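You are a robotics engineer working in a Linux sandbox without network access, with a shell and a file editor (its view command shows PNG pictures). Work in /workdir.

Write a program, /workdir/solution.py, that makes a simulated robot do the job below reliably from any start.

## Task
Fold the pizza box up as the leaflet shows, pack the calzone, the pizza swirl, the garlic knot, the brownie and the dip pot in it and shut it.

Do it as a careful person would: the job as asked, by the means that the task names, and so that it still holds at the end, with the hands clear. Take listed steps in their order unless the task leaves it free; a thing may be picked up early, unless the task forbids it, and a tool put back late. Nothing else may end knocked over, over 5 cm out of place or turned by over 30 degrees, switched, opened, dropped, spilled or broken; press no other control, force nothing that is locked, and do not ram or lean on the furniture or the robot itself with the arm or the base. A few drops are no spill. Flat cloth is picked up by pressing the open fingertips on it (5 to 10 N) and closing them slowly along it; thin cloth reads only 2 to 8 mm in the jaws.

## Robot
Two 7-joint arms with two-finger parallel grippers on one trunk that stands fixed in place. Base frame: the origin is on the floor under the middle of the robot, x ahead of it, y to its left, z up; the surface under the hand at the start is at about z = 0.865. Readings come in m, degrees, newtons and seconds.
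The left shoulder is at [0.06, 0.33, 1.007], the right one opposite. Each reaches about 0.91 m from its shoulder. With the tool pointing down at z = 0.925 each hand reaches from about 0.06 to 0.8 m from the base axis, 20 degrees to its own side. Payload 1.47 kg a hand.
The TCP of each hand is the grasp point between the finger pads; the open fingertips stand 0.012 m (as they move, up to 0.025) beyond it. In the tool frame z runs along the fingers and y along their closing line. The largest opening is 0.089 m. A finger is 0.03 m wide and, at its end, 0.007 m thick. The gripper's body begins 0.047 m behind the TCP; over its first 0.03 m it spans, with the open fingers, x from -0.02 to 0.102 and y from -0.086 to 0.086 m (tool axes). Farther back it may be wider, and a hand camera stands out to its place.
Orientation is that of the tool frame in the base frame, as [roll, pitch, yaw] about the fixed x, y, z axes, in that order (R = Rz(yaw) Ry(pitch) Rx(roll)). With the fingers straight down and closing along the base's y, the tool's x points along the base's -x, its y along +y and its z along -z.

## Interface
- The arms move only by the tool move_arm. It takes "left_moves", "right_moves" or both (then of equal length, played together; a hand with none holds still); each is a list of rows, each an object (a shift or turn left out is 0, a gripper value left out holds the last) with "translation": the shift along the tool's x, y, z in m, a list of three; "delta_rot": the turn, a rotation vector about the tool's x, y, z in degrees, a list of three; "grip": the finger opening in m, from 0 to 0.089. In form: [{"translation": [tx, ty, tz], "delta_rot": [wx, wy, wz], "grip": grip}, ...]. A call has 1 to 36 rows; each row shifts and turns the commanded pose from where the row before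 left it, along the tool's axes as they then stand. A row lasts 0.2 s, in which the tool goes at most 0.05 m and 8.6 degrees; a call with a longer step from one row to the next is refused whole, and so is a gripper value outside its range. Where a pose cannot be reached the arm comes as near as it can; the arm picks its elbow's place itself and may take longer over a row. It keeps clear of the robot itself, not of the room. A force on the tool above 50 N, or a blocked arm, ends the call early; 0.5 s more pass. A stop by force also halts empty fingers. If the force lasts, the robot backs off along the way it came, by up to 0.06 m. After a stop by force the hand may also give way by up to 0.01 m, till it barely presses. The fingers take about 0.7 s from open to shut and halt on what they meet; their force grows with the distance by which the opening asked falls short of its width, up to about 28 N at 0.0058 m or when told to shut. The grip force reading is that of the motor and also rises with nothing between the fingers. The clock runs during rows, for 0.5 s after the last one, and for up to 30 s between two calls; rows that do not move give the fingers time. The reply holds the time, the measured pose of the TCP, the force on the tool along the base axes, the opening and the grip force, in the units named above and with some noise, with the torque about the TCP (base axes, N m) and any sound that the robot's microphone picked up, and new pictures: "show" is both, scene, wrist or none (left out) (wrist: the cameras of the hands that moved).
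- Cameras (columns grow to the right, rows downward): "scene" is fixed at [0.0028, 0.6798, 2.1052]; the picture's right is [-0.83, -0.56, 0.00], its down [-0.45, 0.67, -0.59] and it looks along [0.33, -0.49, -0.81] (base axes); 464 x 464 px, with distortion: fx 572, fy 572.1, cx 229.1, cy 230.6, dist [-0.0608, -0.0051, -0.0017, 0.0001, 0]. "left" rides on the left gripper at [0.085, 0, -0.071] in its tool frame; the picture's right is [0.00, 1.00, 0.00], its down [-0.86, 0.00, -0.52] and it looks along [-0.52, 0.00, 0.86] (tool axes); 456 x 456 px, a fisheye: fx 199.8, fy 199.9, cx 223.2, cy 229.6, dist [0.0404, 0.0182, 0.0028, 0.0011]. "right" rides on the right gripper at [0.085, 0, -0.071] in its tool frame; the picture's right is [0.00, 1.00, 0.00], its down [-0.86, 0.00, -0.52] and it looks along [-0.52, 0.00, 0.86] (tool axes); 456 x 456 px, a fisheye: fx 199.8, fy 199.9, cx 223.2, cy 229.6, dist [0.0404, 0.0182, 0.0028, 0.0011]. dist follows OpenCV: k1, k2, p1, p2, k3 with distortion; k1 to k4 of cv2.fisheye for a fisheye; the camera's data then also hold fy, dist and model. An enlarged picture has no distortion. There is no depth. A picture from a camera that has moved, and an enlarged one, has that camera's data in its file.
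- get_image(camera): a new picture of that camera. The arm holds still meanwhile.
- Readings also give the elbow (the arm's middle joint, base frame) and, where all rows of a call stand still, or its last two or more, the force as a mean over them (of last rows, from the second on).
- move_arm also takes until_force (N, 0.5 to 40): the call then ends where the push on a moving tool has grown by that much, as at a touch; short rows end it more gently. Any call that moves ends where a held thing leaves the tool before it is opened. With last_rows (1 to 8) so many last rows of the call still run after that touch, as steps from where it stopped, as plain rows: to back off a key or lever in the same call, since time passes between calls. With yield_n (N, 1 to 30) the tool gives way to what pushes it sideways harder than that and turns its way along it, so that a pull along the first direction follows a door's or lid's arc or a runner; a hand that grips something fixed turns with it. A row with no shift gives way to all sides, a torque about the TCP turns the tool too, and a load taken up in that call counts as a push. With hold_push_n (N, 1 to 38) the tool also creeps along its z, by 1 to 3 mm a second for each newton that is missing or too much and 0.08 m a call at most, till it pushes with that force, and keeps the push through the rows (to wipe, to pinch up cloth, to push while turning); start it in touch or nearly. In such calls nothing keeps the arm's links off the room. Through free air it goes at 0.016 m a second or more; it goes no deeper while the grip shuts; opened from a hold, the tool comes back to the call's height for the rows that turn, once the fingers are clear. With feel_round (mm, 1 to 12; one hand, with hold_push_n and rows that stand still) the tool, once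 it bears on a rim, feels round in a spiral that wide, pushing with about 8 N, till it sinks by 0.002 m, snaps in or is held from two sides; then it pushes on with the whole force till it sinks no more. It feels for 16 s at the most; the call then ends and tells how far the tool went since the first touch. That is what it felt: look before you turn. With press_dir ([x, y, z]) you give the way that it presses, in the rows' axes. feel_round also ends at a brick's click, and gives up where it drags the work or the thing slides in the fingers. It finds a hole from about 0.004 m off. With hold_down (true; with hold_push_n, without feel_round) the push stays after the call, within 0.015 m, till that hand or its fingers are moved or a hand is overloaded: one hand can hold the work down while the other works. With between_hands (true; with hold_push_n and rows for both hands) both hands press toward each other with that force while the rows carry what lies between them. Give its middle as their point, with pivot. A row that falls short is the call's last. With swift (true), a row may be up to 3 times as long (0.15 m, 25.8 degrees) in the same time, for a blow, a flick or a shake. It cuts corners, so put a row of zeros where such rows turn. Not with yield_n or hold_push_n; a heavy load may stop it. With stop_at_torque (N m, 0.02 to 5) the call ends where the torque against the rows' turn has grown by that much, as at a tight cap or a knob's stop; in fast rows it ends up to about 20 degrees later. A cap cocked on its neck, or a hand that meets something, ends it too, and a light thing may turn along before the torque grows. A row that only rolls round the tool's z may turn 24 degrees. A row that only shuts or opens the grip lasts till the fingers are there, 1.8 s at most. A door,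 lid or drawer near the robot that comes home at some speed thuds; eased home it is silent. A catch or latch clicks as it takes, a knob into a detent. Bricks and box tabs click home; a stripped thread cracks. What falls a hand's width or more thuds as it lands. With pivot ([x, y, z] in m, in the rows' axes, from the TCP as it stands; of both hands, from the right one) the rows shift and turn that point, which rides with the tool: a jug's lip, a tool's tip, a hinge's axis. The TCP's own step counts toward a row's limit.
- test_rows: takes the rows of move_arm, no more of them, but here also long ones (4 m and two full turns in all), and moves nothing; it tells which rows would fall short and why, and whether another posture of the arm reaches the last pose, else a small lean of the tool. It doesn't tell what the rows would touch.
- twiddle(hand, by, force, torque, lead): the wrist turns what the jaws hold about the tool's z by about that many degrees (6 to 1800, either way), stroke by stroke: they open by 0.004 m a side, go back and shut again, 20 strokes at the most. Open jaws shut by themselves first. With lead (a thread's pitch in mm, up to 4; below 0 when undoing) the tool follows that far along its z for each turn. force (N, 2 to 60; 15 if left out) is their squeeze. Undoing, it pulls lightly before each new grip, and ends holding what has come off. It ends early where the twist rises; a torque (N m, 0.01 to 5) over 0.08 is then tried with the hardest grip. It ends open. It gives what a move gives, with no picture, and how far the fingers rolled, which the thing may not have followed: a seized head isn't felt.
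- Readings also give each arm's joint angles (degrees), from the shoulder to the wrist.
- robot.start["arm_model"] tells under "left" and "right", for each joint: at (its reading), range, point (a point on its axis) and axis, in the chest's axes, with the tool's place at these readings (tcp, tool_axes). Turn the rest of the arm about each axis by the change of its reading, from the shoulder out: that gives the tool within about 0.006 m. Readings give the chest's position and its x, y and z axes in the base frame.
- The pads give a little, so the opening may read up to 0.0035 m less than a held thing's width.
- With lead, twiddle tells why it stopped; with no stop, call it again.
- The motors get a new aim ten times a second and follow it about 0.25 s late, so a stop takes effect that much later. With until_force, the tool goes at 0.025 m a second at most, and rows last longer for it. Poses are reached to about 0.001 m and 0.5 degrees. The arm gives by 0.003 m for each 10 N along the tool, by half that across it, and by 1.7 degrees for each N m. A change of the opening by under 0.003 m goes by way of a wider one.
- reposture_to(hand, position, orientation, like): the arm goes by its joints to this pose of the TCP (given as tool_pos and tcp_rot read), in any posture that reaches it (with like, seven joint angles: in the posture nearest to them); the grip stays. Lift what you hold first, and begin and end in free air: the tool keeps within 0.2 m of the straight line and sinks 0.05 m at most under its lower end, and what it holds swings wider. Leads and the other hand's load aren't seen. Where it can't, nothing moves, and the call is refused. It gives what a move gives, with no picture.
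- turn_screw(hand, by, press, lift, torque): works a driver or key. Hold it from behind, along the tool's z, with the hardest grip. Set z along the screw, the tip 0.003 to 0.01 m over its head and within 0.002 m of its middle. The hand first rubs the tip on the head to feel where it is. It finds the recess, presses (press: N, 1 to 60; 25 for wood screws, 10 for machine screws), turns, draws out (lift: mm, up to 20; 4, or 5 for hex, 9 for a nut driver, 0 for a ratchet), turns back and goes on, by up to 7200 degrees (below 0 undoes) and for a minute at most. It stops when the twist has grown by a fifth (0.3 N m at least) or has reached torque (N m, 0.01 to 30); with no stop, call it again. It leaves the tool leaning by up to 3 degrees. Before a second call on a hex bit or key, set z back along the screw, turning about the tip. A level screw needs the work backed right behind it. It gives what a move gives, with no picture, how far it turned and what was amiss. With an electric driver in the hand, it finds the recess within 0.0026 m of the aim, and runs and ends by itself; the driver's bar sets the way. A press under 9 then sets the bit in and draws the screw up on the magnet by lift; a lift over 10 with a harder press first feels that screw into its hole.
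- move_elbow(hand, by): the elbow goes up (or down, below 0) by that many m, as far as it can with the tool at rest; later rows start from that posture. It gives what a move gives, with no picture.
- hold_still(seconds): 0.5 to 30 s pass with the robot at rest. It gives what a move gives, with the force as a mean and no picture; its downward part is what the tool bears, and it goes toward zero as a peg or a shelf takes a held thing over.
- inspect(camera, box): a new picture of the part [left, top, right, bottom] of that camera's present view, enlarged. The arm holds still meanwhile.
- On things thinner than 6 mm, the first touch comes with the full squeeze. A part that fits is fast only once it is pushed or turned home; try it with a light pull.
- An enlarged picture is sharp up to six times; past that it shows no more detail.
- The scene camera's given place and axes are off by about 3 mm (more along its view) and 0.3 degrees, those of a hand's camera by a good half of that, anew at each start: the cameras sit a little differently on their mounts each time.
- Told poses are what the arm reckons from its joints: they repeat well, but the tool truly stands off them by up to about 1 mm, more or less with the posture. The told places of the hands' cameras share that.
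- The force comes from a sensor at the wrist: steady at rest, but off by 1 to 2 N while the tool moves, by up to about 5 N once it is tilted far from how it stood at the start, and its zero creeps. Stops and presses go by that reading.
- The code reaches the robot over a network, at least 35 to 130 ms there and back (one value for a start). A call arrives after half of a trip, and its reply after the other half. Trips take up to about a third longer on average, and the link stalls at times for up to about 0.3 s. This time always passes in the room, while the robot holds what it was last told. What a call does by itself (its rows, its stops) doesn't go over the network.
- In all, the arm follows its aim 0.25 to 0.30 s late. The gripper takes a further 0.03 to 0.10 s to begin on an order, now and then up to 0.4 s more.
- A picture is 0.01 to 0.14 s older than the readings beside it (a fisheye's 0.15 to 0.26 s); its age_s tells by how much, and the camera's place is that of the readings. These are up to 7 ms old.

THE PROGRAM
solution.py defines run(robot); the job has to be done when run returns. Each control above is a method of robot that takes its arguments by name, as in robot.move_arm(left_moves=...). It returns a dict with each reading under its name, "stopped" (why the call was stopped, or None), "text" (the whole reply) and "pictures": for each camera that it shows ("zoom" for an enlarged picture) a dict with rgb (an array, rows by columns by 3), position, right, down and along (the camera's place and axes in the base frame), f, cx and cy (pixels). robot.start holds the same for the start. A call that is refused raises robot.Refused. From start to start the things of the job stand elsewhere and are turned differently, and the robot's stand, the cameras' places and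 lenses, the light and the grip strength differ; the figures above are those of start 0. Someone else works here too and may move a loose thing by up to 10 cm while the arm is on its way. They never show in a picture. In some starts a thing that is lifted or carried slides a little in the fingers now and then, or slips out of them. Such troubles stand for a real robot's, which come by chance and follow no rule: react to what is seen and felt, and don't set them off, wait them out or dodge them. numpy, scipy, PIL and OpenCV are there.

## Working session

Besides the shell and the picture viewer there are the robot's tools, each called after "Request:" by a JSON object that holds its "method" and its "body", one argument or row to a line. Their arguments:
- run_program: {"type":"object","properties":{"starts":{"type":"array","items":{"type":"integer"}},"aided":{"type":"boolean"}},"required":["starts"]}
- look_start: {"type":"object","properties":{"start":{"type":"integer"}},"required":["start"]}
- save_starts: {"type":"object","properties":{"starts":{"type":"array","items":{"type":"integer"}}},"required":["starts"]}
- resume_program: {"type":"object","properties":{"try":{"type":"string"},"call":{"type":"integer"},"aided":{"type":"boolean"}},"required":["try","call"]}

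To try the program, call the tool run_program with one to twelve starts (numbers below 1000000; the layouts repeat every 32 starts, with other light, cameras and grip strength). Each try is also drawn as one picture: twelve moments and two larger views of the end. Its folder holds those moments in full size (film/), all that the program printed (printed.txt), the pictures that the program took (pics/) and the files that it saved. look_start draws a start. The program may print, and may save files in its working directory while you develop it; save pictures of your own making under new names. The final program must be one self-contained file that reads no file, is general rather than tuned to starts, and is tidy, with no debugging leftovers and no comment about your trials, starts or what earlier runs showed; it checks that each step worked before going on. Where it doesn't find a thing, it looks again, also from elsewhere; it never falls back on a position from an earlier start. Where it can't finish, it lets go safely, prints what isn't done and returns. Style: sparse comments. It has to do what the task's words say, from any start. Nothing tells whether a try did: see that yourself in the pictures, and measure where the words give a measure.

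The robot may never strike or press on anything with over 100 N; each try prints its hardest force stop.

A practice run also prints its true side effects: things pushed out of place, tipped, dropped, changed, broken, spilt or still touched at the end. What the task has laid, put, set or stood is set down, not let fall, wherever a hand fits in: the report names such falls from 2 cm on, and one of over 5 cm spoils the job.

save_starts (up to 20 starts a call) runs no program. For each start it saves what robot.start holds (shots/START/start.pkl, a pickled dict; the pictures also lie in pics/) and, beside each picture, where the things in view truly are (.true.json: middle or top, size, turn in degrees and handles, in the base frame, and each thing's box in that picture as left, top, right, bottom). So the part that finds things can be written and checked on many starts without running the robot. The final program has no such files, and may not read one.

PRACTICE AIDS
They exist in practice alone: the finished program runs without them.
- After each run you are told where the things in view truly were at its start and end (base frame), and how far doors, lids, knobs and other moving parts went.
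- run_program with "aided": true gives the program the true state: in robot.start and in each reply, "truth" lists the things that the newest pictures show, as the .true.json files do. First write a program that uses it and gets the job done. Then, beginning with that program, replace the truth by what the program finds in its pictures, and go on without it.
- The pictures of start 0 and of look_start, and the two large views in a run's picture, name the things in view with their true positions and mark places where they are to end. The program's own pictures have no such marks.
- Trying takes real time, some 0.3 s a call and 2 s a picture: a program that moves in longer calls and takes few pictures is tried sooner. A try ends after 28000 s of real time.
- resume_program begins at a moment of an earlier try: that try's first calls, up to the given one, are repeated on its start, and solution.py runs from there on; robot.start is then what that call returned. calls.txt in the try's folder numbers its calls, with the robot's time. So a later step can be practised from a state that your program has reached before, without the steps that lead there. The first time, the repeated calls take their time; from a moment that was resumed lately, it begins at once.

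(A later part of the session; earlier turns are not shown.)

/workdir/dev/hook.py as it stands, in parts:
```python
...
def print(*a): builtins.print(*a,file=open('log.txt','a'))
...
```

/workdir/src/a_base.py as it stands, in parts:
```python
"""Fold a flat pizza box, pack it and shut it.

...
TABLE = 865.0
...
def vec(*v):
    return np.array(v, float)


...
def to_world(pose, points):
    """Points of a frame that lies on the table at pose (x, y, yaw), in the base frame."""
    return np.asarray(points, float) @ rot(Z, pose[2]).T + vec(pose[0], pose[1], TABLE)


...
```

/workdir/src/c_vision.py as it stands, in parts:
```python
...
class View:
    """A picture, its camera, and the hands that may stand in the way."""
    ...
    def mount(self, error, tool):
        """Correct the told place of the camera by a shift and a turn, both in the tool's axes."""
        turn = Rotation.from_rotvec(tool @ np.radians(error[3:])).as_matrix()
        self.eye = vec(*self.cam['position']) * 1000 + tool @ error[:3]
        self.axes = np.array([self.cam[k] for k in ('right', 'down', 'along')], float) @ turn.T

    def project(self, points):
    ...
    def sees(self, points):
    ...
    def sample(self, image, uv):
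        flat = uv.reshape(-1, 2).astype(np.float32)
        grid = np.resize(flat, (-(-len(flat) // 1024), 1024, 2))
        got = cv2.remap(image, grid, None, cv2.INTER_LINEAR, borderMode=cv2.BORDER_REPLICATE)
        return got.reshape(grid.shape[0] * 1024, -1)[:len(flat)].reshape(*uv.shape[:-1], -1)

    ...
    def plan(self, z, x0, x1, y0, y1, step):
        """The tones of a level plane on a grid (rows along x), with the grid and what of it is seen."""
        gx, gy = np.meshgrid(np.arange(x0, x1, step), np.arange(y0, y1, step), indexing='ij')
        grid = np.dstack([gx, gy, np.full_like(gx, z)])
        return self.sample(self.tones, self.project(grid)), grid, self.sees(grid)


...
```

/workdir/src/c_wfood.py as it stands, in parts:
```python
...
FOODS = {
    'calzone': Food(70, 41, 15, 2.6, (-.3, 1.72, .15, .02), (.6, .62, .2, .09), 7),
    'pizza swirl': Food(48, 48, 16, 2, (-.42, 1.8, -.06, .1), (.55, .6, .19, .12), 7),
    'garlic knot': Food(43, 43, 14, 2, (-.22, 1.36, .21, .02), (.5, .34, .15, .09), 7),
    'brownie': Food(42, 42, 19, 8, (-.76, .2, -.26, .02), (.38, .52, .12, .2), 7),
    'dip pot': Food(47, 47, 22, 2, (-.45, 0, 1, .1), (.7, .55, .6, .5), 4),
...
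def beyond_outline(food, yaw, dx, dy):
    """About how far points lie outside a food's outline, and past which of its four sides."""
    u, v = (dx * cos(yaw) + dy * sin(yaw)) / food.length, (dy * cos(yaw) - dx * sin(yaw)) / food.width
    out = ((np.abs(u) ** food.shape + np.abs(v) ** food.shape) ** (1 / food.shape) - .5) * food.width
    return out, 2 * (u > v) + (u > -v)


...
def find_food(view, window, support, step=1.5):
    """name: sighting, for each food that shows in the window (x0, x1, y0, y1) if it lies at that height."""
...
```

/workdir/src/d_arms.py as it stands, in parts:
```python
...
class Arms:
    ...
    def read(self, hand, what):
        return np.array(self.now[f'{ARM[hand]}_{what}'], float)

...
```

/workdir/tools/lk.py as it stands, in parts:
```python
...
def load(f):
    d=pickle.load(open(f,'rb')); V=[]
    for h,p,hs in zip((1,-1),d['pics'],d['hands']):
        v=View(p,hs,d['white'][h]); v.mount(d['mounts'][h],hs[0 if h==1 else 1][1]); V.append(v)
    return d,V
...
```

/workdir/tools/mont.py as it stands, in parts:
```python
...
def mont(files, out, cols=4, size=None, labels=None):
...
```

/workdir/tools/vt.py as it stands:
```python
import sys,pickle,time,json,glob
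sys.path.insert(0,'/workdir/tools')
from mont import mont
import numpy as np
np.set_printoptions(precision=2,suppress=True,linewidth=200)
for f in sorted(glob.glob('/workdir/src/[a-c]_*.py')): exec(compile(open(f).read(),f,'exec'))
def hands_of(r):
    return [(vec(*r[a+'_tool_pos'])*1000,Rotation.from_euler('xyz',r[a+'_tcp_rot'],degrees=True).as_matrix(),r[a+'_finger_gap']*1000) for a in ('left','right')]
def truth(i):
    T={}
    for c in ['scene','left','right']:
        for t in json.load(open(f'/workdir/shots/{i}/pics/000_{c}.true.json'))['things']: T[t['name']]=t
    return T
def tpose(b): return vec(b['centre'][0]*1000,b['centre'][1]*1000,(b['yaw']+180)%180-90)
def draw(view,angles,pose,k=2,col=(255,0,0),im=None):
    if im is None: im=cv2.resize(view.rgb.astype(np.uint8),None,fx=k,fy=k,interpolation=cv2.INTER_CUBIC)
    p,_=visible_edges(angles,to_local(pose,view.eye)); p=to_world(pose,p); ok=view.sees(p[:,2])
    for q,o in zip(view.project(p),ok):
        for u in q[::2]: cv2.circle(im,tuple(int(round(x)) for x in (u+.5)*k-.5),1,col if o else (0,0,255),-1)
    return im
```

```bash
cd /workdir && ./st 045_start0 12 46 150; grep -h "^#.*L(-8[0-9],[0-9]*,1[3-7])" runs/045*/log.txt runs/043*/log.txt runs/042*/log.txt | cut -c1-100
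```

```text
== 12 pack the calzone
#126 t364 R(-10,-235,200)a(-182,0,0)F(0,0,0)g60f0.1 box(1,1,0) cal(-55,525,23)
#127 t368 L(-113,416,185)a(179,0,0)F(0,-1,0)g80f0.2 box(1,1,0) cal(-55,525,23)
SPY 128 dip0.81(-1,-2) piz0.65(-1,-1) bro0.65(-5,-1) gar0.62(-2,0) cal0.51(-3,0)
#129 t369 L(-113,416,185)a(179,0,0)F(0,-1,0)g80f0.1 box(1,1,0) cal(-55,525,23)
#130 t370 L(-113,415,185)a(179,0,0)F(0,0,0)g80f0.1 R(-10,-235,200)a(-182,0,0)F(0,0,0)g60f0.1 box(1,1,0) cal(-55,525,23) REPOSTURE (12,-38,0,134,0,85,2
#131 t372 L(-141,508,105)a(190,0,0)F(0,-1,0)g71f0.0 box(1,1,0) cal(-55,525,23)
SPY 132 dip0.83(-2,1) piz0.60(-4,4) bro0.53(5,-27) cal0.52(-2,4)
#133 t373 L(-58,529,72)a(192,0,0)F(0,0,1)g71f0.1 box(1,1,0) cal(-55,525,23)
SPY 134 bro0.48(64,49) dip0.46(1,-1) cal0.40(2,3)
AIM (array([-57.8, 528.4,   5.4]), (np.float64(193.41666666666666), 0, 0))
#135 t374 L(-58,528,38)a(192,0,0)F(0,0,0)g54f0.1 box(1,1,0) cal(-55,525,23)
#136 t377 L(-58,529,12)a(192,0,0)F(0,0,1)g54f0.2 box(1,1,0) cal(-55,525,23) !! touch 
#137 t378 L(-58,529,15)a(192,0,0)F(0,0,0)g47f0.0 box(1,1,0) cal(-56,527,23)
#138 t379 L(-58,529,15)a(192,0,0)F(0,-1,0)g44f0.0 box(1,1,0) cal(-57,528,23)
#139 t380 L(-58,529,15)a(192,0,0)F(0,0,0)g41f0.3 box(1,1,0) cal(-57,529,23)
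#140 t381 L(-58,528,15)a(192,0,0)F(0,0,0)g38f1.4 box(1,1,0) cal(-57,529,23) !! stopped in row 2 (left hand): the held thing left the tool
#141 t383 L(-58,529,16)a(192,0,0)F(0,0,0)g34f2.1 box(1,1,0) cal(-56,530,23) !! stopped in row 2 (left hand): the held thing left the tool
#142 t384 L(-58,529,25)a(192,0,0)F(0,0,0)g34f1.9 box(1,1,0) cal(-57,529,33)
#143 t388 L(-11,135,51)a(269,0,0)F(0,0,0)g34f1.8 box(1,1,0) cal(-11,137,59)
GLANCE 6 [-0.8  0.  -0.4] 0.76
#145 t391 L(4,0,64)a(269,0,0)F(0,0,0)g34f1.8 box(1,1,0) cal(5,2,72)
#146 t392 L(5,0,41)a(269,0,0)F(0,0,0)g34f1.9 box(1,1,0) cal(6,2,48)
#147 t394 L(5,0,12)a(269,0,0)F(0,0,0)g34f2.1 box(1,1,0) cal(6,2,20)
#148 t397 L(5,0,76)a(269,0,0)F(0,-1,0)g48f0.1 box(1,1,0) cal(6,2,14)
#149 t400 L(-69,0,125)a(179,0,0)F(0,-1,0)g80f0.1 box(1,1,0) cal(6,2,14)
GLANCE 6 [-0.8  0.   0.4] 0.59
SPY 151
   CHECK FAILED
== 12 pack the calzone
#152 t404 L(-112,417,185)a(179,0,0)F(0,0,0)g80f0.2 box(1,1,0) cal(6,2,14)
SPY 153 dip0.83(-1,-2) piz0.71(-1,-1) gar0.68(-1,0) bro0.65(0,1)
#154 t408 L(-102,27,186)a(179,0,0)F(0,-1,0)g80f0.1 box(1,1,0) cal(6,2,14)
SPY 155
#156 t412 L(-117,587,185)a(179,0,0)F(0,-1,0)g80f0.1 box(1,1,0) cal(6,2,14)
SPY 157 dip0.83(-1,0) gar0.80(-2,1) piz0.65(-1,1) bro0.63(-5,6)
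#158 t415 L(-109,286,185)a(179,0,0)F(0,-1,0)g80f0.0 box(1,1,0) cal(6,2,14)
SPY 159 dip0.83(-1,-4) bro0.77(2,-4) piz0.69(-1,-4) gar0.63(-1,-1)
the calzone is not to be seen
#160 t417 L(-109,287,185)a(179,0,0)F(0,0,0)g80f0.0 R(-10,-235,200)a(-182,0,0)F(0,0,0)g60f0.1 box(1,1,0) cal(6,2,14)
#161 t418 L(-109,287,185)a(179,0,0)F(0,0,0)g80f0.0 R(-10,-235,200)a(-182,0,0)F(0,0,0)g60f0.1 box(1,1,0) cal(6,2,14)
#162 t419 L(-109,287,185)a(179,0,0)F(0,0,0)g80f0.0 box(1,1,0) cal(6,2,14)
#163 t420 L(-109,287,185)a(179,0,0)F(0,-1,0)g80f0.1 R(-10,-235,200)a(-182,0,0)F(0,0,0)g60f0.0 box(1,1,0) cal(6,2,14)
#164 t421 L(-109,287,185)a(179,0,0)F(0,0,0)g80f0.0 R(-10,-235,200)a(-182,0,0)F(0,0,0)g60f0.0 box(1,1,0) cal(6,2,14)
#165 t422 R(-10,-235,200)a(-182,0,0)F(0,0,0)g60f0.1 box(1,1,0) cal(6,2,14)
#166 t425 L(20,116,201)a(269,0,4)F(0,0,0)g0f22.8 R(20,-115,200)a(-271,0,-4)F(0,0,0)g0f21.1 box(1,1,0) cal(6,2,14)
#79 t227 L(-88,19,15)a(270,0,10)F(3,-2,0)g10 wt71 iw110 box(1,1,0)
#81 t230 L(-87,19,15)a(270,0,10)F(2,1,1)g11 wt70 iw108 box(-1,-2,-1)
#80 t222 L(-88,18,15)a(270,0,10)F(4,-3,0)g9 wt71 iw109 box(2,2,0)
#81 t232 L(-87,19,15)a(270,-1,10)F(2,-1,1)g12 wt70 iw106 box(-1,0,0)
#84 t247 L(-81,19,13)a(270,0,10)F(3,0,1)g23 iw67 box(1,0,0) !! stopped in row 23 (left hand): the he
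#85 t250 L(-89,17,14)a(270,0,10)F(2,0,2)g9 wt70 iw110 box(0,-1,0)
#81 t228 L(-89,18,15)a(270,0,10)F(3,-2,0)g9 wt71 iw109 box(0,1,0)
#82 t229 L(-88,18,15)a(270,0,10)F(3,-1,0)g9 wt71 iw110 box(1,-2,0)
#80 t236 L(-89,18,15)a(271,0,10)F(-1,1,1)g9 wt72 iw109 box(-1,-1,0)
#91 t261 L(-88,17,15)a(271,0,10)F(0,0,0)g9 fw21 wt51 iw31 box(1,-1,-1)
#92 t262 L(-88,17,16)a(271,0,10)F(-1,-2,2)g3 fw23 wt53 iw31 box(1,0,-1)
#104 t300 L(-89,19,15)a(270,0,10)F(0,0,0)g10 fw18 wt51 iw31 box(1,-1,0)
#105 t302 L(-88,18,16)a(270,0,10)F(0,-1,2)g3 fw20 wt54 iw32 box(1,-1,0)
#78 t221 L(-86,19,15)a(269,0,10)F(6,-3,-1)g12 wt70 iw106 box(2,1,0)
#79 t222 L(-87,18,15)a(270,0,10)F(2,-2,0)g9 wt71 iw109 box(2,1,0)
#79 t222 L(-89,18,13)a(270,1,10)F(-2,2,1)g9 wt70 iw110 box(0,0,0)
#79 t224 L(-88,17,14)a(270,0,10)F(3,0,0)g9 wt71 iw110 box(1,-1,0)
#79 t222 L(-88,18,13)a(270,0,10)F(2,-2,1)g9 Rs92 LF90 RF90 LB87 RB89 fw90 wt71 iw110 box(1,1,0)
#79 t229 L(-88,18,14)a(271,0,10)F(3,-1,0)g9 Rs91 LF90 RF90 LB83 RB88 fw90 wt71 iw109 box(0,-1,0)
#78 t220 L(-89,18,16)a(270,0,10)F(0,0,0)g9 Rs92 LF86 RF87 LB88 RB89 wt12 iw-2 box(3,1,0)
#79 t221 L(-88,18,15)a(270,0,10)F(2,-1,0)g3 Rs92 LF87 RF87 LB88 RB89 wt12 iw-2 box(3,1,0)
#91 t257 L(-86,18,16)a(270,0,10)F(6,-2,-2)g13 Ls90 Rs92 LF90 RF90 RB89 fw89 wt71 iw104 box(1,0,0)
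#92 t259 L(-88,18,16)a(270,0,10)F(3,-1,0)g9 Ls90 Rs92 LF90 RF90 RB89 fw90 wt70 iw110 box(1,0,0)
#78 t222 L(-89,18,16)a(270,0,10)F(0,0,0)g10 Ls90 Rs92 LF86 RF89 RB90 box(0,1,-1)
#79 t224 L(-88,18,16)a(270,0,10)F(0,0,1)g3 Ls90 Rs92 LF90 RF89 RB90 box(0,1,-1)
#91 t260 L(-89,17,16)a(269,0,10)F(0,0,0)g10 Rs92 LF86 RF89 LB88 RB90 wt1 iw1 box(3,1,0)
#92 t262 L(-87,18,16)a(269,0,10)F(1,-1,0)g3 Ls90 Rs92 LF89 RF89 RB90 wt1 iw1 box(3,1,0)
#78 t226 L(-86,18,14)a(270,0,10)F(7,-5,-2)g13 Ls90 Rs91 LF90 RF90 RB86 fw89 wt70 iw104 box(1,-1,0)
#79 t227 L(-87,18,14)a(270,0,10)F(4,-2,0)g9 Rs91 LF90 RF90 LB90 RB86 fw90 wt70 iw110 box(1,-1,0)
#79 t226 L(-89,17,13)a(270,0,10)F(-1,2,1)g9 Rs91 LF90 RF90 LB87 RB88 fw90 wt70 iw110 box(0,1,0)
#78 t228 L(-85,17,15)a(269,-1,11)F(7,-4,-3)g16 Ls91 Rs92 LF90 RF90 RB88 fw89 wt74 iw96 box(2,0,0)
#79 t230 L(-87,17,16)a(270,0,10)F(3,-1,0)g9 Rs92 LF90 RF90 LB89 RB88 fw90 wt70 iw110 box(2,0,0)
#78 t223 L(-89,18,16)a(270,0,10)F(0,0,0)g9 Rs92 LF87 RF85 LB89 RB87 box(2,-1,0)
#79 t225 L(-88,18,16)a(270,0,10)F(0,0,1)g3 Rs92 LF89 RF85 LB89 RB87 box(2,-1,0)
#91 t261 L(-88,18,17)a(269,0,10)F(0,0,0)g9 Rs91 LF86 RF85 LB89 RB87 wt10 iw-2 box(5,-2,-1)
#92 t262 L(-87,18,17)a(269,0,11)F(3,0,0)g3 Rs91 LF87 RF85 LB89 RB87 wt10 iw-2 box(5,-2,-1)
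```

```bash
cd /workdir; cat tools/ft.py; cat tools/mont.py; ls runs/045_start0/spy*.pkl | wc -l; ls runs/*/spy*.pkl | wc -l; grep -E '^(==|SPY|AIM|the|   CHECK)' runs/045_start0/log.txt | awk '/^== 12/{p=1} p' | cut -c1-110 | head -70
```

```text
exec(open('/workdir/tools/vt.py').read())
np.set_printoptions(precision=1,suppress=True,linewidth=200)
def rep(tag,v,T,win):
    t0=time.time(); F=find_food(v,win,12); o=[]
    for n,f in FOODS.items():
        if n not in F: o.append(f'{n[:3]} ---'); continue
        if n not in T: o.append(f'{n[:3]} ?{F[n].match:.2f}'); continue
        e=F[n].point[:2]-vec(*T[n]['centre'][:2])*1000; per=180 if n=='calzone' else 90
        o.append(f"{n[:3]} {F[n].match:.2f}({e[0]:.0f},{e[1]:.0f})"+(f"{(F[n].yaw-T[n]['yaw']+per/2)%per-per/2:.0f}°" if n in('calzone','brownie') else ''))
    print(tag,*o,f'{time.time()-t0:.1f}s')
if __name__=='__main__':
  for s in (0,4,7,10,13,18):
    P=pickle.load(open(f'/workdir/runs/041_start{s}/food.pkl','rb'))
    for i in (0,1,8):
        pic,hands,T=P[i]; v=View(pic,hands,View(pickle.load(open(f'/workdir/shots/{s}/start.pkl','rb'))['pictures']['left']).white); c=hands[0][0]
        rep(f'{s}.{i}',v,T,(pickle.load(open('/workdir/dev/layouts.pkl','rb'))[s][1],c[0]+260,c[1]-260,c[1]+260))
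  for i in range(0,32,4):
    st=pickle.load(open(f'/workdir/shots/{i}/start.pkl','rb')); v=View(st['pictures']['left'],hands_of(st)); T=truth(i)
    f=pickle.load(open('/workdir/dev/layouts.pkl','rb'))[i]
    rep(f'S{i}',v,T,(f[1],f[1]+380,f[3]-150,f[3]+480))
import sys
from PIL import Image, ImageDraw
def mont(files, out, cols=4, size=None, labels=None):
    ims=[Image.open(f).convert('RGB') if isinstance(f,str) else Image.fromarray(f) for f in files]
    if size: ims=[i.resize((size,int(size*i.height/i.width)),Image.LANCZOS) for i in ims]
    w=max(i.width for i in ims);h=max(i.height for i in ims)
    rows=(len(ims)+cols-1)//cols
    M=Image.new('RGB',(w*cols,h*rows))
    for k,i in enumerate(ims):
        M.paste(i,((k%cols)*w,(k//cols)*h))
        lab=labels[k] if labels else (files[k].split('/')[-1] if isinstance(files[k],str) else str(k))
        ImageDraw.Draw(M).text(((k%cols)*w+3,(k//cols)*h+3),lab,fill=(255,255,0))
    M.save(out)
if __name__=='__main__':
    out=sys.argv[1];cols=int(sys.argv[2]);size=int(sys.argv[3]);mont(sys.argv[4:],out,cols,size or None)
47
190
== 12 pack the calzone
SPY 128 dip0.81(-1,-2) piz0.65(-1,-1) bro0.65(-5,-1) gar0.62(-2,0) cal0.51(-3,0)
SPY 132 dip0.83(-2,1) piz0.60(-4,4) bro0.53(5,-27) cal0.52(-2,4)
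SPY 134 bro0.48(64,49) dip0.46(1,-1) cal0.40(2,3)
AIM (array([-57.8, 528.4,   5.4]), (np.float64(193.41666666666666), 0, 0))
SPY 151
   CHECK FAILED
== 12 pack the calzone
SPY 153 dip0.83(-1,-2) piz0.71(-1,-1) gar0.68(-1,0) bro0.65(0,1)
SPY 155
SPY 157 dip0.83(-1,0) gar0.80(-2,1) piz0.65(-1,1) bro0.63(-5,6)
SPY 159 dip0.83(-1,-4) bro0.77(2,-4) piz0.69(-1,-4) gar0.63(-1,-1)
the calzone is not to be seen
== 12 pack the calzone
SPY 172 dip0.82(-1,-2) gar0.69(-1,0) piz0.68(0,-2) bro0.65(-1,0)
SPY 174
SPY 176 dip0.83(-1,0) gar0.81(-2,1) bro0.65(-5,6) piz0.64(-1,0)
SPY 178 dip0.83(-1,-2) bro0.76(1,-2) piz0.68(-1,-2) gar0.58(-1,0)
the calzone is not to be seen
== 13 pack the pizza swirl
SPY 181 dip0.83(-1,-3) bro0.78(-2,-3) piz0.65(-1,-3) gar0.55(-1,-1)
SPY 183 piz0.56(1,-1) bro0.50(113,-29) gar0.40(-6,1)
AIM (array([  6.6, 375.8,   9.1]), (np.int64(180), 0, 0))
SPY 200 piz0.43(-2,0)
== 14 pack the garlic knot
SPY 203 bro0.77(0,-1) gar0.59(-1,0)
SPY 205 dip0.59(-1,-3) bro0.58(10,3) gar0.43(-2,1)
AIM (array([-75.4, 368.2,  14.1]), (np.int64(180), 0, 0))
SPY 222 piz0.46(-2,0)
   CHECK FAILED
== 14 pack the garlic knot
SPY 224 dip0.82(-1,-2) bro0.66(-4,-2)
SPY 226 piz0.39(-5,4)
SPY 228 dip0.83(-1,0) bro0.64(1,-6)
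SPY 230 dip0.83(-1,-2) bro0.76(1,-1)
the garlic knot is not to be seen
== 14 pack the garlic knot
SPY 242 dip0.81(-1,-1) bro0.65(-5,-1)
SPY 244 piz0.40(-4,2)
SPY 246 dip0.83(-1,0) bro0.65(0,-5)
SPY 248 dip0.83(-1,-2) bro0.77(1,-2)
the garlic knot is not to be seen
== 15 pack the brownie
SPY 252 bro0.64(1,1) dip0.38(-6,-2)
SPY 254 bro0.73(-1,0) dip0.46(1,-1)
AIM (array([-84.9, 447.1,  14.9]), (np.float64(191.91666666666666), 0, 0))
SPY 271 bro0.63(-1,-1) piz0.43(-2,0)
== 16 pack the dip pot
SPY 274 dip0.81(-1,-1)
SPY 276 dip0.79(-1,-1) bro0.46(83,392)
AIM (array([ -4.4, 455.9,  12.2]), (np.int64(180), 0, 0))
SPY 293 dip0.77(-1,-3) bro0.64(-1,-2) piz0.42(-1,0)
== 17 see that all the food is in
SPY 296 dip0.78(-1,-3) bro0.67(0,-3) piz0.42(-1,0)
SPY 298
SPY 300 dip0.71(-3,-4) bro0.50(1,-4) piz0.38(-3,1)
SPY 302
SPY 304 bro0.63(-1,1)
the calzone is not to be seen
== 17 see that all the food is in
SPY 317 dip0.77(-2,-3) bro0.67(-1,-3) piz0.41(-2,0)
SPY 319
SPY 321 dip0.76(-4,-3) bro0.71(0,-3) piz0.37(-5,3)
SPY 323
SPY 325 bro0.64(0,1)
the calzone is not to be seen
== 17 see that all the food is in
SPY 338 dip0.77(-1,-3) bro0.70(0,-2) piz0.41(-1,0)
SPY 340
SPY 342 dip0.72(-4,-5) bro0.55(0,-4)
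```

```bash
cd /workdir && python3 - <<'E'
import pickle,sys,glob
sys.path.insert(0,'tools'); from mont import mont
fs=['runs/045_start0/spy132.pkl','runs/045_start0/spy134.pkl','runs/045_start0/spy296.pkl']
for s in (12,20,7):
    g=sorted(glob.glob(f'runs/045_start{s}/spy*.pkl')); fs+=[g[-1]]
mont([pickle.load(open(f,'rb'))['pic']['rgb'] for f in fs],'view/m.png',3,None,[f[5:] for f in fs])
for f in fs: print(f,pickle.load(open(f,'rb'))['white'])
E
```

```text
runs/045_start0/spy132.pkl [ 4.9598155   0.2960143  -0.00631857]
runs/045_start0/spy134.pkl [ 4.9598155   0.2960143  -0.00631857]
runs/045_start0/spy296.pkl [ 4.9598155   0.2960143  -0.00631857]
runs/045_start12/spy257.pkl [ 5.04436     0.30995178 -0.07092047]
runs/045_start20/spy324.pkl [ 5.0299034   0.17039251 -0.05561113]
runs/045_start7/spy254.pkl [ 5.0089297   0.39503288 -0.08616257]
```

View /workdir/view/m.png

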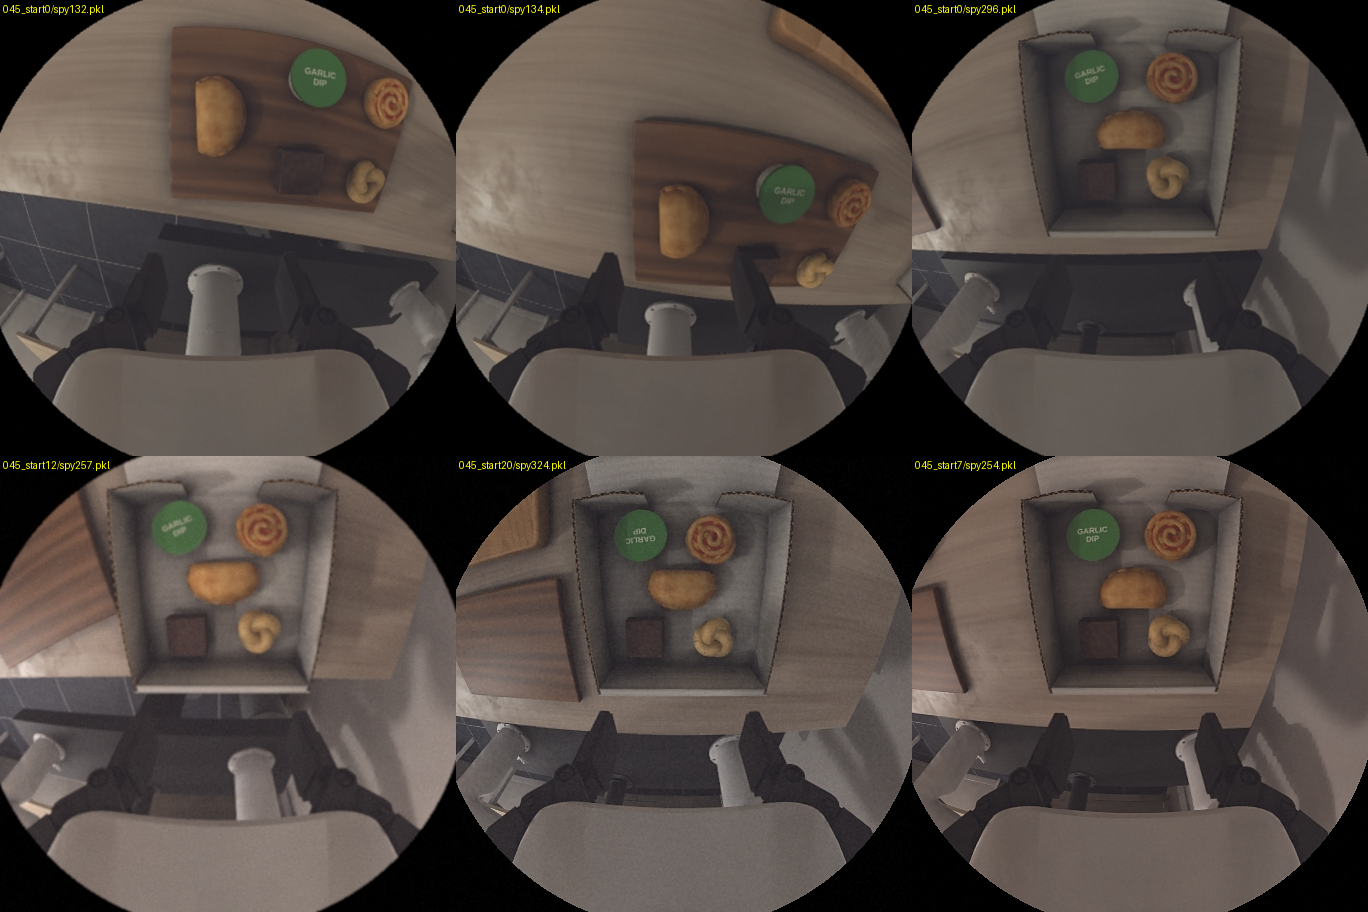

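```bash
cd /workdir && cat tools/vt.py | head -30; cat > tools/fd.py <<'E'
"food data: every saved picture with truth"
exec(open('/workdir/tools/vt.py').read())
import glob
LAY=pickle.load(open('/workdir/dev/layouts.pkl','rb'))
def cases(pattern='runs/*/spy*.pkl',starts=True):
    out=[]
    for f in sorted(glob.glob('/workdir/'+pattern)):
        d=pickle.load(open(f,'rb')); s=int(f.split('_start')[1].split('/')[0]); fe=LAY[s%32][1]
        if 'pizza box' not in d['T']: continue
        a=dict(zip(('middle','support','span'),d['a'])); a.update(d['k']); m=a['middle']; sp=a.get('span',150)
        out.append(dict(tag=f[14:-4].replace('_start','/').replace('/spy','.'),s=s,d=d,support=a.get('support',12),win=(max(m[0]-sp,fe-10),min(m[0]+sp,fe+330),m[1]-sp,m[1]+sp),T=d['T']))
    if starts:
      for f in sorted(glob.glob('/workdir/shots/*/start.pkl')):
        i=int(f.split('/')[-2]); T=truth(i); L=LAY[i%32]
        out.append(dict(tag=f'S{i}',s=i,f=f,support=12,win=(L[1]-10,L[1]+330,L[3]-100,L[3]+440),T=T))
    return out
def view_of(c):
    if 'd' in c:
        d=c['d']; v=View(d['pic'],d['hands'],d['white']); v.mount(d['mount'],d['hands'][0 if d['hand']==1 else 1][1]); return v
    st=pickle.load(open(c['f'],'rb')); return View(st['pictures']['left'],hands_of(st))
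def top(T,n): return vec(*T[n]['centre'])*1000+Z*{'calzone':4,'pizza swirl':7,'garlic knot':3,'brownie':9,'dip pot':11}[n]
E
python3 - <<'E'
exec(open('/workdir/tools/fd.py').read())
np.set_printoptions(precision=2,suppress=True,linewidth=200)
C=cases(); print(len(C)); R={}
for c in C:
    v=view_of(c)
    for n in FOODS:
        if n not in c['T']: continue
        p=top(c['T'],n); g=p+np.stack(np.meshgrid(np.arange(-12,13,2.),np.arange(-12,13,2.),[0]),-1).reshape(-1,3)
        if v.sees(g).all() and np.linalg.norm(p-v.eye)<380:
            uv=v.project(g); inbox=p[2]<TABLE+{'calzone':22,'pizza swirl':23,'garlic knot':21,'brownie':26,'dip pot':29}[n]
            R.setdefault((n,c['s'],'S' if 'f' in c else 'box' if inbox else 'board'),[]).append(np.r_[np.median(v.sample(v.tones,uv),0),np.median(v.sample(v.rgb,uv),0),v.white,np.percentile(v.rgb[150:350,100:350].mean(-1),1)])
for n in FOODS:
    for k in ('S','board','box'):
        A=np.concatenate([np.array(x) for (m,s,w),x in R.items() if m==n and w==k]); print(n,k,len(A),A[:,:3].mean(0),A[:,:3].std(0),A[:,:3].min(0),A[:,:3].max(0))
for n in ('calzone',):
  for (m,s,w),x in R.items():
    if m==n and w!='S': print(n,s,w,np.mean(x,0))
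E
```

```text
import sys,pickle,time,json,glob
sys.path.insert(0,'/workdir/tools')
from mont import mont
import numpy as np
np.set_printoptions(precision=2,suppress=True,linewidth=200)
for f in sorted(glob.glob('/workdir/src/[a-c]_*.py')): exec(compile(open(f).read(),f,'exec'))
def hands_of(r):
    return [(vec(*r[a+'_tool_pos'])*1000,Rotation.from_euler('xyz',r[a+'_tcp_rot'],degrees=True).as_matrix(),r[a+'_finger_gap']*1000) for a in ('left','right')]
def truth(i):
    T={}
    for c in ['scene','left','right']:
        for t in json.load(open(f'/workdir/shots/{i}/pics/000_{c}.true.json'))['things']: T[t['name']]=t
    return T
def tpose(b): return vec(b['centre'][0]*1000,b['centre'][1]*1000,(b['yaw']+180)%180-90)
def draw(view,angles,pose,k=2,col=(255,0,0),im=None):
    if im is None: im=cv2.resize(view.rgb.astype(np.uint8),None,fx=k,fy=k,interpolation=cv2.INTER_CUBIC)
    p,_=visible_edges(angles,to_local(pose,view.eye)); p=to_world(pose,p); ok=view.sees(p[:,2])
    for q,o in zip(view.project(p),ok):
        for u in q[::2]: cv2.circle(im,tuple(int(round(x)) for x in (u+.5)*k-.5),1,col if o else (0,0,255),-1)
    return im
222
calzone S 15 [-0.23  1.84  0.19] [0.07 0.06 0.03] [-0.33  1.74  0.15] [-0.07  1.98  0.25]
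calzone board 27 [-0.33  1.76  0.16] [0.08 0.1  0.03] [-0.46  1.56  0.12] [-0.13  1.91  0.21]
calzone box 88 [-0.36  1.74  0.16] [0.11 0.12 0.04] [-0.52  1.53  0.09] [-0.07  1.93  0.27]
pizza swirl S 11 [-0.33  1.95  0.  ] [0.07 0.11 0.03] [-0.43  1.79 -0.05] [-0.2   2.19  0.06]
pizza swirl board 50 [-0.45  1.7  -0.01] [0.1  0.24 0.04] [-0.61  0.96 -0.1 ] [-0.1   2.11  0.08]
pizza swirl box 55 [-0.56  1.65 -0.03] [0.09 0.16 0.04] [-0.71  1.4  -0.1 ] [-0.29  2.05  0.04]
garlic knot S 16 [-0.13  1.46  0.24] [0.06 0.04 0.02] [-0.2   1.37  0.22] [0.03 1.53 0.3 ]
garlic knot board 87 [-0.26  1.36  0.21] [0.1  0.09 0.04] [-0.45  1.12  0.11] [-0.04  1.51  0.29]
garlic knot box 51 [-0.36  1.29  0.18] [0.11 0.08 0.03] [-0.56  1.07  0.11] [-0.04  1.49  0.26]
brownie S 20 [-0.73  0.43 -0.22] [0.05 0.08 0.01] [-0.81  0.31 -0.25] [-0.61  0.63 -0.19]
brownie board 90 [-0.79  0.35 -0.22] [0.1  0.1  0.02] [-1.03  0.1  -0.27] [-0.5   0.6  -0.17]
brownie box 35 [-0.84  0.23 -0.22] [0.18 0.11 0.05] [-1.02  0.08 -0.27] [0.01 0.48 0.02]
dip pot S 18 [-0.46  0.04  1.08] [0.06 0.02 0.08] [-0.54  0.    0.95] [-0.35  0.09  1.25]
dip pot board 113 [-0.42 -0.01  0.9 ] [0.35 0.05 0.34] [-0.72 -0.15  0.05] [0.54 0.06 1.29]
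dip pot box 20 [-0.63 -0.02  0.99] [0.1  0.06 0.1 ] [-0.76 -0.1   0.85] [-0.39  0.06  1.18]
calzone 30 board [ -0.3    1.87   0.18 154.18 107.38  67.45   5.02   0.39  -0.05  36.28]
calzone 30 box [ -0.39   1.89   0.2  160.48 116.58  73.95   5.17   0.27  -0.04  40.5 ]
calzone 5 board [ -0.34   1.72   0.15 131.01  96.72  68.03   4.97   0.06  -0.1   39.39]
calzone 5 box [ -0.42   1.67   0.12 118.08  87.49  62.55   4.97   0.06  -0.1   38.55]
calzone 0 board [ -0.41   1.64   0.13 121.93  89.77  59.33   4.96   0.3   -0.01  35.33]
calzone 0 box [ -0.45   1.55   0.1  115.14  85.03  57.89   4.96   0.3   -0.01  37.4 ]
calzone 12 board [ -0.26   1.81   0.19 160.14 114.55  74.22   5.02   0.26  -0.05  42.67]
calzone 12 box [ -0.25   1.84   0.19 161.22 115.26  74.73   5.03   0.27  -0.06  43.  ]
calzone 20 board [ -0.33   1.84   0.19 143.73 105.26  69.13   5.03   0.17  -0.06  37.  ]
calzone 20 box [ -0.38   1.8    0.17 135.22  99.66  67.12   5.04   0.13  -0.06  39.43]
calzone 28 board [ -0.38   1.59   0.12 120.34  90.49  63.86   4.95   0.13  -0.05  40.67]
calzone 28 box [ -0.26   1.7    0.15 123.79  90.88  60.89   4.82   0.23  -0.05  37.02]
calzone 7 board [ -0.35   1.78   0.18 144.09  99.69  64.46   5.01   0.4   -0.09  36.33]
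calzone 7 box [ -0.41   1.77   0.15 134.43  93.74  60.96   5.01   0.37  -0.09  36.5 ]
```

```bash
cd /workdir && python3 - <<'E'
exec(open('/workdir/tools/fd.py').read())
C={c['tag']:c for c in cases('runs/045_start0/spy*.pkl',False)}
print(list(C)[:5])
ims=[]
for t in ('045/0.151','045/0.296','045/0.134'):
    c=C[t]; v=view_of(c); step=1.5
    print(c['support'],c['win'],{k:round(f.match,2) for k,f in find_food(v,c['win'],c['support']).items()})
    tones, grid, seen = v.plan(TABLE + c['support'] + 17, *c['win'], step)
    tones = cv2.GaussianBlur(tones, (0, 0), 1 / step)
    green = cv2.GaussianBlur(tones[..., 2], (0, 0), 2.5 / step)
    speckle = np.sqrt(cv2.GaussianBlur((tones[..., 2] - green) ** 2, (0, 0), 3 / step))
    F = np.dstack([tones[..., :2], green, speckle])
    ims.append(v.sample(v.rgb,v.project(grid)).astype(np.uint8))
    for n,food in FOODS.items():
        like = seen / (1 + (((F - food.tone) / food.spread) ** 2).sum(-1) ** 2)
        ims.append(np.dstack([(like*255).astype(np.uint8)]*3))
        p=top(c['T'],n); i=np.unravel_index(np.linalg.norm(grid[...,:2]-p[:2],axis=-1).argmin(),seen.shape)
        if n=='calzone': print(F[i],like[i])
mont(ims,'view/m.png',6,200)
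E
```

```text
['045/0.128', '045/0.132', '045/0.134', '045/0.151', '045/0.153']
3 (np.float64(292.4375), np.float64(592.4375), np.float64(-298.9203505158664), np.float64(1.079649484133597)) {}
[-0.45  1.55  0.11  0.01] 0.9638320845799213
3 (np.float64(292.4375), np.float64(592.4375), np.float64(-298.9203505158664), np.float64(1.079649484133597)) {'dip pot': np.float32(0.78), 'brownie': np.float32(0.67), 'pizza swirl': np.float32(0.42)}
[-0.42  1.56  0.12  0.01] 0.9799069026848813
12 (np.float64(307.6684780146649), np.float64(487.6684780146649), np.float64(290.5438953130802), np.float64(470.5438953130802)) {'brownie': np.float32(0.48), 'dip pot': np.float32(0.46), 'calzone': np.float32(0.4)}
[-0.45  1.64  0.13  0.01] 0.9898449518948874
```

View /workdir/view/m.png

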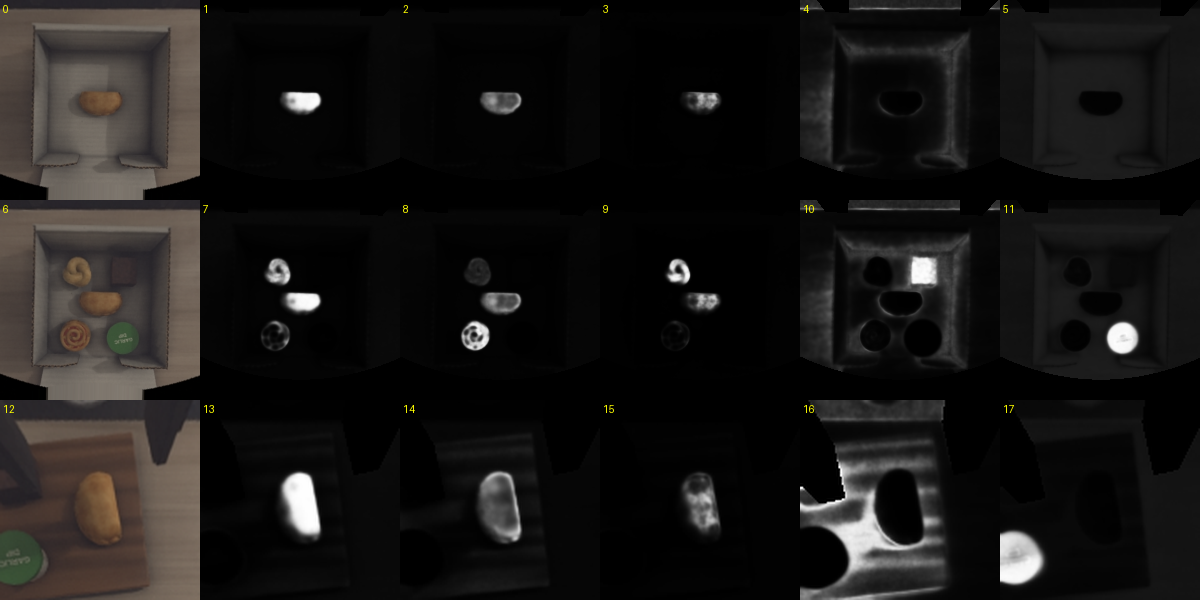

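```bash
cd /workdir && cat > /tmp/px.py <<'E'
exec(open('/workdir/tools/fd.py').read())
C=cases(); P={}
rng=np.random.default_rng(0)
for c in C:
    v=view_of(c); T=c['T']
    yy,xx=np.mgrid[:456,:456]; disc=np.hypot(xx-228,yy-228)<205
    sm=cv2.GaussianBlur(v.rgb,(0,0),2); dark=np.percentile(sm[disc],1,axis=0)
    def add(n,g):
        if v.sees(g).all() and np.linalg.norm(g[0]-v.eye)<380:
            x=v.sample(cv2.GaussianBlur(v.rgb,(0,0),1),v.project(g)); P.setdefault(n,[]).append(np.c_[x,np.tile(np.r_[dark,v.white,c['s']],(len(x),1))])
    inb=[]
    for n,f in FOODS.items():
        if n not in T: continue
        d=rng.uniform(-36,36,(400,2)); d=d[beyond_outline(f,T[n]['yaw'],*d.T)[0]<-5][:40]
        add(n,top(T,n)+np.c_[d,np.zeros(len(d))])
    ok=lambda g:g[np.all([np.linalg.norm(g[:,:2]-vec(*T[n]['centre'][:2])*1000,axis=1)>FOODS[n].length/2+8 for n in FOODS if n in T],0)] if any(n in T for n in FOODS) else g
    if 'serving board' in T:
        b=T['serving board']; g=ok(to_world((*vec(*b['centre'][:2])*1000,b['yaw']),np.c_[rng.uniform(-100,100,40),rng.uniform(-60,60,40),[12]*40]))
        if len(g): add('board',g)
    if 'd' in c:
        g=ok(to_world(c['d']['frame'],np.c_[rng.uniform(-70,70,(40,2)),[3]*40]))
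        if len(g) and c['support']==3: add('card',g)
P={n:np.concatenate(x) for n,x in P.items()}; pickle.dump(P,open('/tmp/px.pkl','wb'))
E
python3 /tmp/px.py; cat > /tmp/px2.py <<'E'
import pickle,numpy as np,cv2,sys
sys.path.insert(0,'/workdir/tools'); from mont import mont
np.set_printoptions(precision=2,suppress=True,linewidth=200)
P=pickle.load(open('/tmp/px.pkl','rb'))
col={'calzone':(255,160,0),'pizza swirl':(255,0,0),'garlic knot':(255,255,0),'brownie':(255,0,255),'dip pot':(0,255,0),'board':(0,160,255),'card':(255,255,255)}
def tones(x,k):
    if k is None: r,g,b=np.log(x[:,:3]+8).T
    else: r,g,b=np.log(np.maximum(x[:,:3]**2.2-k*x[:,3:6]**2.2,200)).T/2.2
    return np.c_[(r+g+b)/3,3*(r-b),3*(g-(r+b)/2)]-x[:,6:9]
ims=[]
for k in (None,.7):
  for a,b,ra,rb in ((0,1,(-1.6,.4),(-.5,3.5)),(0,2,(-1.6,.4),(-.6,.8)),(1,2,(-.5,3.5),(-.6,.8))):
    im=np.zeros((400,400,3),np.uint8); pts=[]
    for n,x in P.items():
        t=tones(x,k)[::max(1,len(x)//1500)]
        pts+=[(int((p[a]-ra[0])/(ra[1]-ra[0])*400),int(400-(p[b]-rb[0])/(rb[1]-rb[0])*400),col[n]) for p in t]
    for i in np.random.permutation(len(pts)):
        u,v,c=pts[i]
        if 0<=u<400 and 0<=v<400: im[v,u]=c
    ims.append(im)
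  print(k)
  for n,x in P.items(): t=tones(x,k); print('  ',n,len(x),np.median(t,0),np.percentile(t,5,0),np.percentile(t,95,0))
print(np.percentile(P['board'][:,3:6],(0,50,100),0))
mont(ims,'/workdir/view/m.png',3)
E
python3 /tmp/px2.py
```

```text
None
   calzone 5080 [-0.38  1.74  0.15] [-0.65  1.32 -0.02] [-0.12  2.    0.23]
   pizza swirl 4560 [-0.5   1.73 -0.03] [-0.73  1.33 -0.38] [-0.22  2.12  0.14]
   garlic knot 6240 [-0.29  1.35  0.2 ] [-0.6  1.1  0.1] [-0.02  1.53  0.28]
   brownie 5800 [-0.81  0.34 -0.22] [-0.97  0.1  -0.27] [-0.59  0.55 -0.16]
   dip pot 5960 [-0.52 -0.    1.  ] [-0.72 -0.12  0.08] [0.47 0.09 1.25]
   board 2581 [-0.62  0.8  -0.13] [-0.82  0.41 -0.2 ] [-0.26  1.08 -0.07]
   card 975 [-0.37  0.11  0.01] [-0.76 -0.   -0.06] [-0.04  0.16  0.04]
0.7
   calzone 5080 [-0.55  2.3   0.31] [-0.91  2.01  0.18] [-0.24  2.66  0.37]
   pizza swirl 4560 [-0.71  2.48  0.14] [-1.05  1.92 -0.22] [-0.36  3.18  0.3 ]
   garlic knot 6240 [-0.42  1.72  0.31] [-0.82  1.46  0.24] [-0.11  1.98  0.37]
   brownie 5800 [-1.15  0.78 -0.24] [-1.42  0.53 -0.33] [-0.84  1.03 -0.15]
   dip pot 5960 [-0.72  0.11  1.4 ] [-0.98 -0.07  0.09] [0.43 0.2  1.69]
   board 2581 [-0.85  1.33 -0.07] [-1.16  0.65 -0.14] [-0.38  1.7  -0.  ]
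   card 975 [-0.51  0.19  0.04] [-1.04  0.11 -0.02] [-0.13  0.26  0.07]
[[34.93 32.57 34.96]
 [42.84 39.27 43.71]
 [53.95 50.33 54.15]]
```

View /workdir/view/m.png

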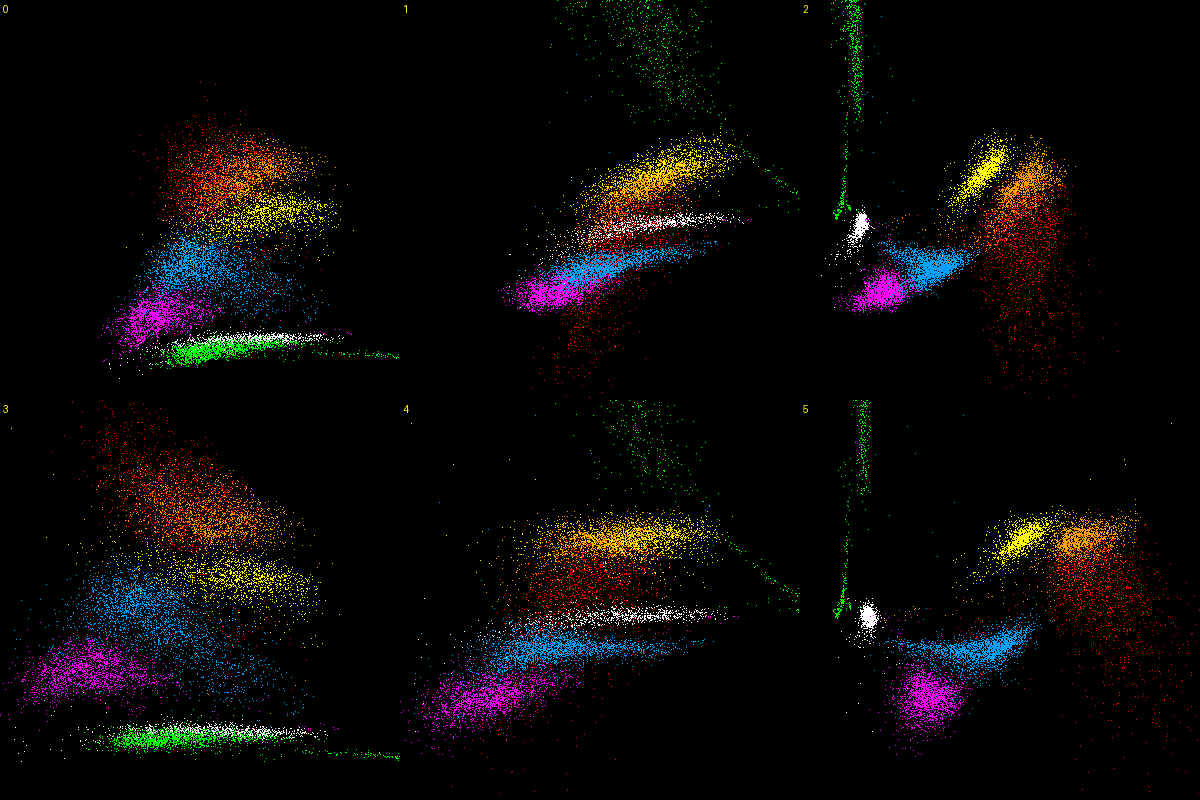

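```bash
cd /workdir && cat > /tmp/px3.py <<'E'
exec(open('/workdir/tools/fd.py').read())
C=cases(); rng=np.random.default_rng(0); P={}
yy,xx=np.mgrid[:456,:456]; disc=np.hypot(xx-228,yy-228)<205
for c in C:
    v=view_of(c); T=c['T']; lin=v.rgb**2.2; sm=cv2.GaussianBlur(lin,(0,0),2)
    H=np.r_[np.percentile(sm[disc],1,axis=0),lin[disc].mean(0),v.white]
    for n,f in FOODS.items():
        if n not in T or n=='dip pot': continue
        d=rng.uniform(-36,36,(400,2)); d=d[beyond_outline(f,T[n]['yaw'],*d.T)[0]<-7][:40]; g=top(T,n)+np.c_[d,np.zeros(len(d))]
        if v.sees(g).all() and np.linalg.norm(g[0]-v.eye)<380: P.setdefault(n,[]).append(np.c_[v.sample(sm,v.project(g)),np.tile(H,(len(g),1))])
np.set_printoptions(precision=3)
for a,b in ((0,0),(.5,0),(.6,0),(.7,0),(.8,0),(0,.04),(0,.06),(0,.08),(.4,.03)):
    o=[]
    for n,x in P.items():
        x=np.concatenate(x); r,g,bb=np.log(np.maximum(x[:,:3]-a*x[:,3:6]-b*x[:,6:9],200)).T/2.2
        t=np.c_[3*(r-bb),3*(g-(r+bb)/2)]-x[:,10:]; m=np.median(t,0); o.append(f'{n[:3]} {m} {(np.percentile(t,95,0)-np.percentile(t,5,0))/np.abs(m)}')
    print(a,b,*o)
E
python3 /tmp/px3.py
```

```text
0 0 cal [1.92  0.176] [0.282 1.225] piz [ 1.907 -0.024] [ 0.373 15.063] gar [1.463 0.218] [0.276 0.813] bro [ 0.424 -0.257] [1.093 0.452]
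0.5 0 cal [2.17  0.266] [0.225 0.603] piz [2.251 0.076] [0.326 4.481] gar [1.631 0.279] [0.246 0.486] bro [ 0.639 -0.249] [0.709 0.537]
0.6 0 cal [2.232 0.288] [0.222 0.496] piz [2.343 0.104] [0.323 3.241] gar [1.672 0.294] [0.254 0.431] bro [ 0.705 -0.245] [0.644 0.56 ]
0.7 0 cal [2.299 0.313] [0.222 0.408] piz [2.442 0.136] [0.333 2.439] gar [1.713 0.31 ] [0.265 0.395] bro [ 0.782 -0.238] [0.574 0.587]
0.8 0 cal [2.373 0.34 ] [0.234 0.348] piz [2.553 0.174] [0.345 1.918] gar [1.757 0.328] [0.28  0.379] bro [ 0.876 -0.228] [0.543 0.618]
0 0.04 cal [1.99  0.195] [0.282 1.122] piz [ 1.993 -0.011] [ 0.382 34.014] gar [1.502 0.23 ] [0.273 0.775] bro [ 0.432 -0.288] [1.158 0.487]
0 0.06 cal [2.026 0.205] [0.282 1.068] piz [ 2.041 -0.003] [  0.387 110.936] gar [1.522 0.237] [0.273 0.752] bro [ 0.436 -0.306] [1.189 0.52 ]
0 0.08 cal [2.065 0.216] [0.281 1.024] piz [2.089 0.005] [ 0.394 73.941] gar [1.544 0.243] [0.273 0.728] bro [ 0.441 -0.328] [1.231 0.551]
0.4 0.03 cal [2.179 0.265] [0.239 0.655] piz [2.26  0.069] [0.343 5.08 ] gar [1.63  0.278] [0.252 0.518] bro [ 0.608 -0.28 ] [0.822 0.572]
```

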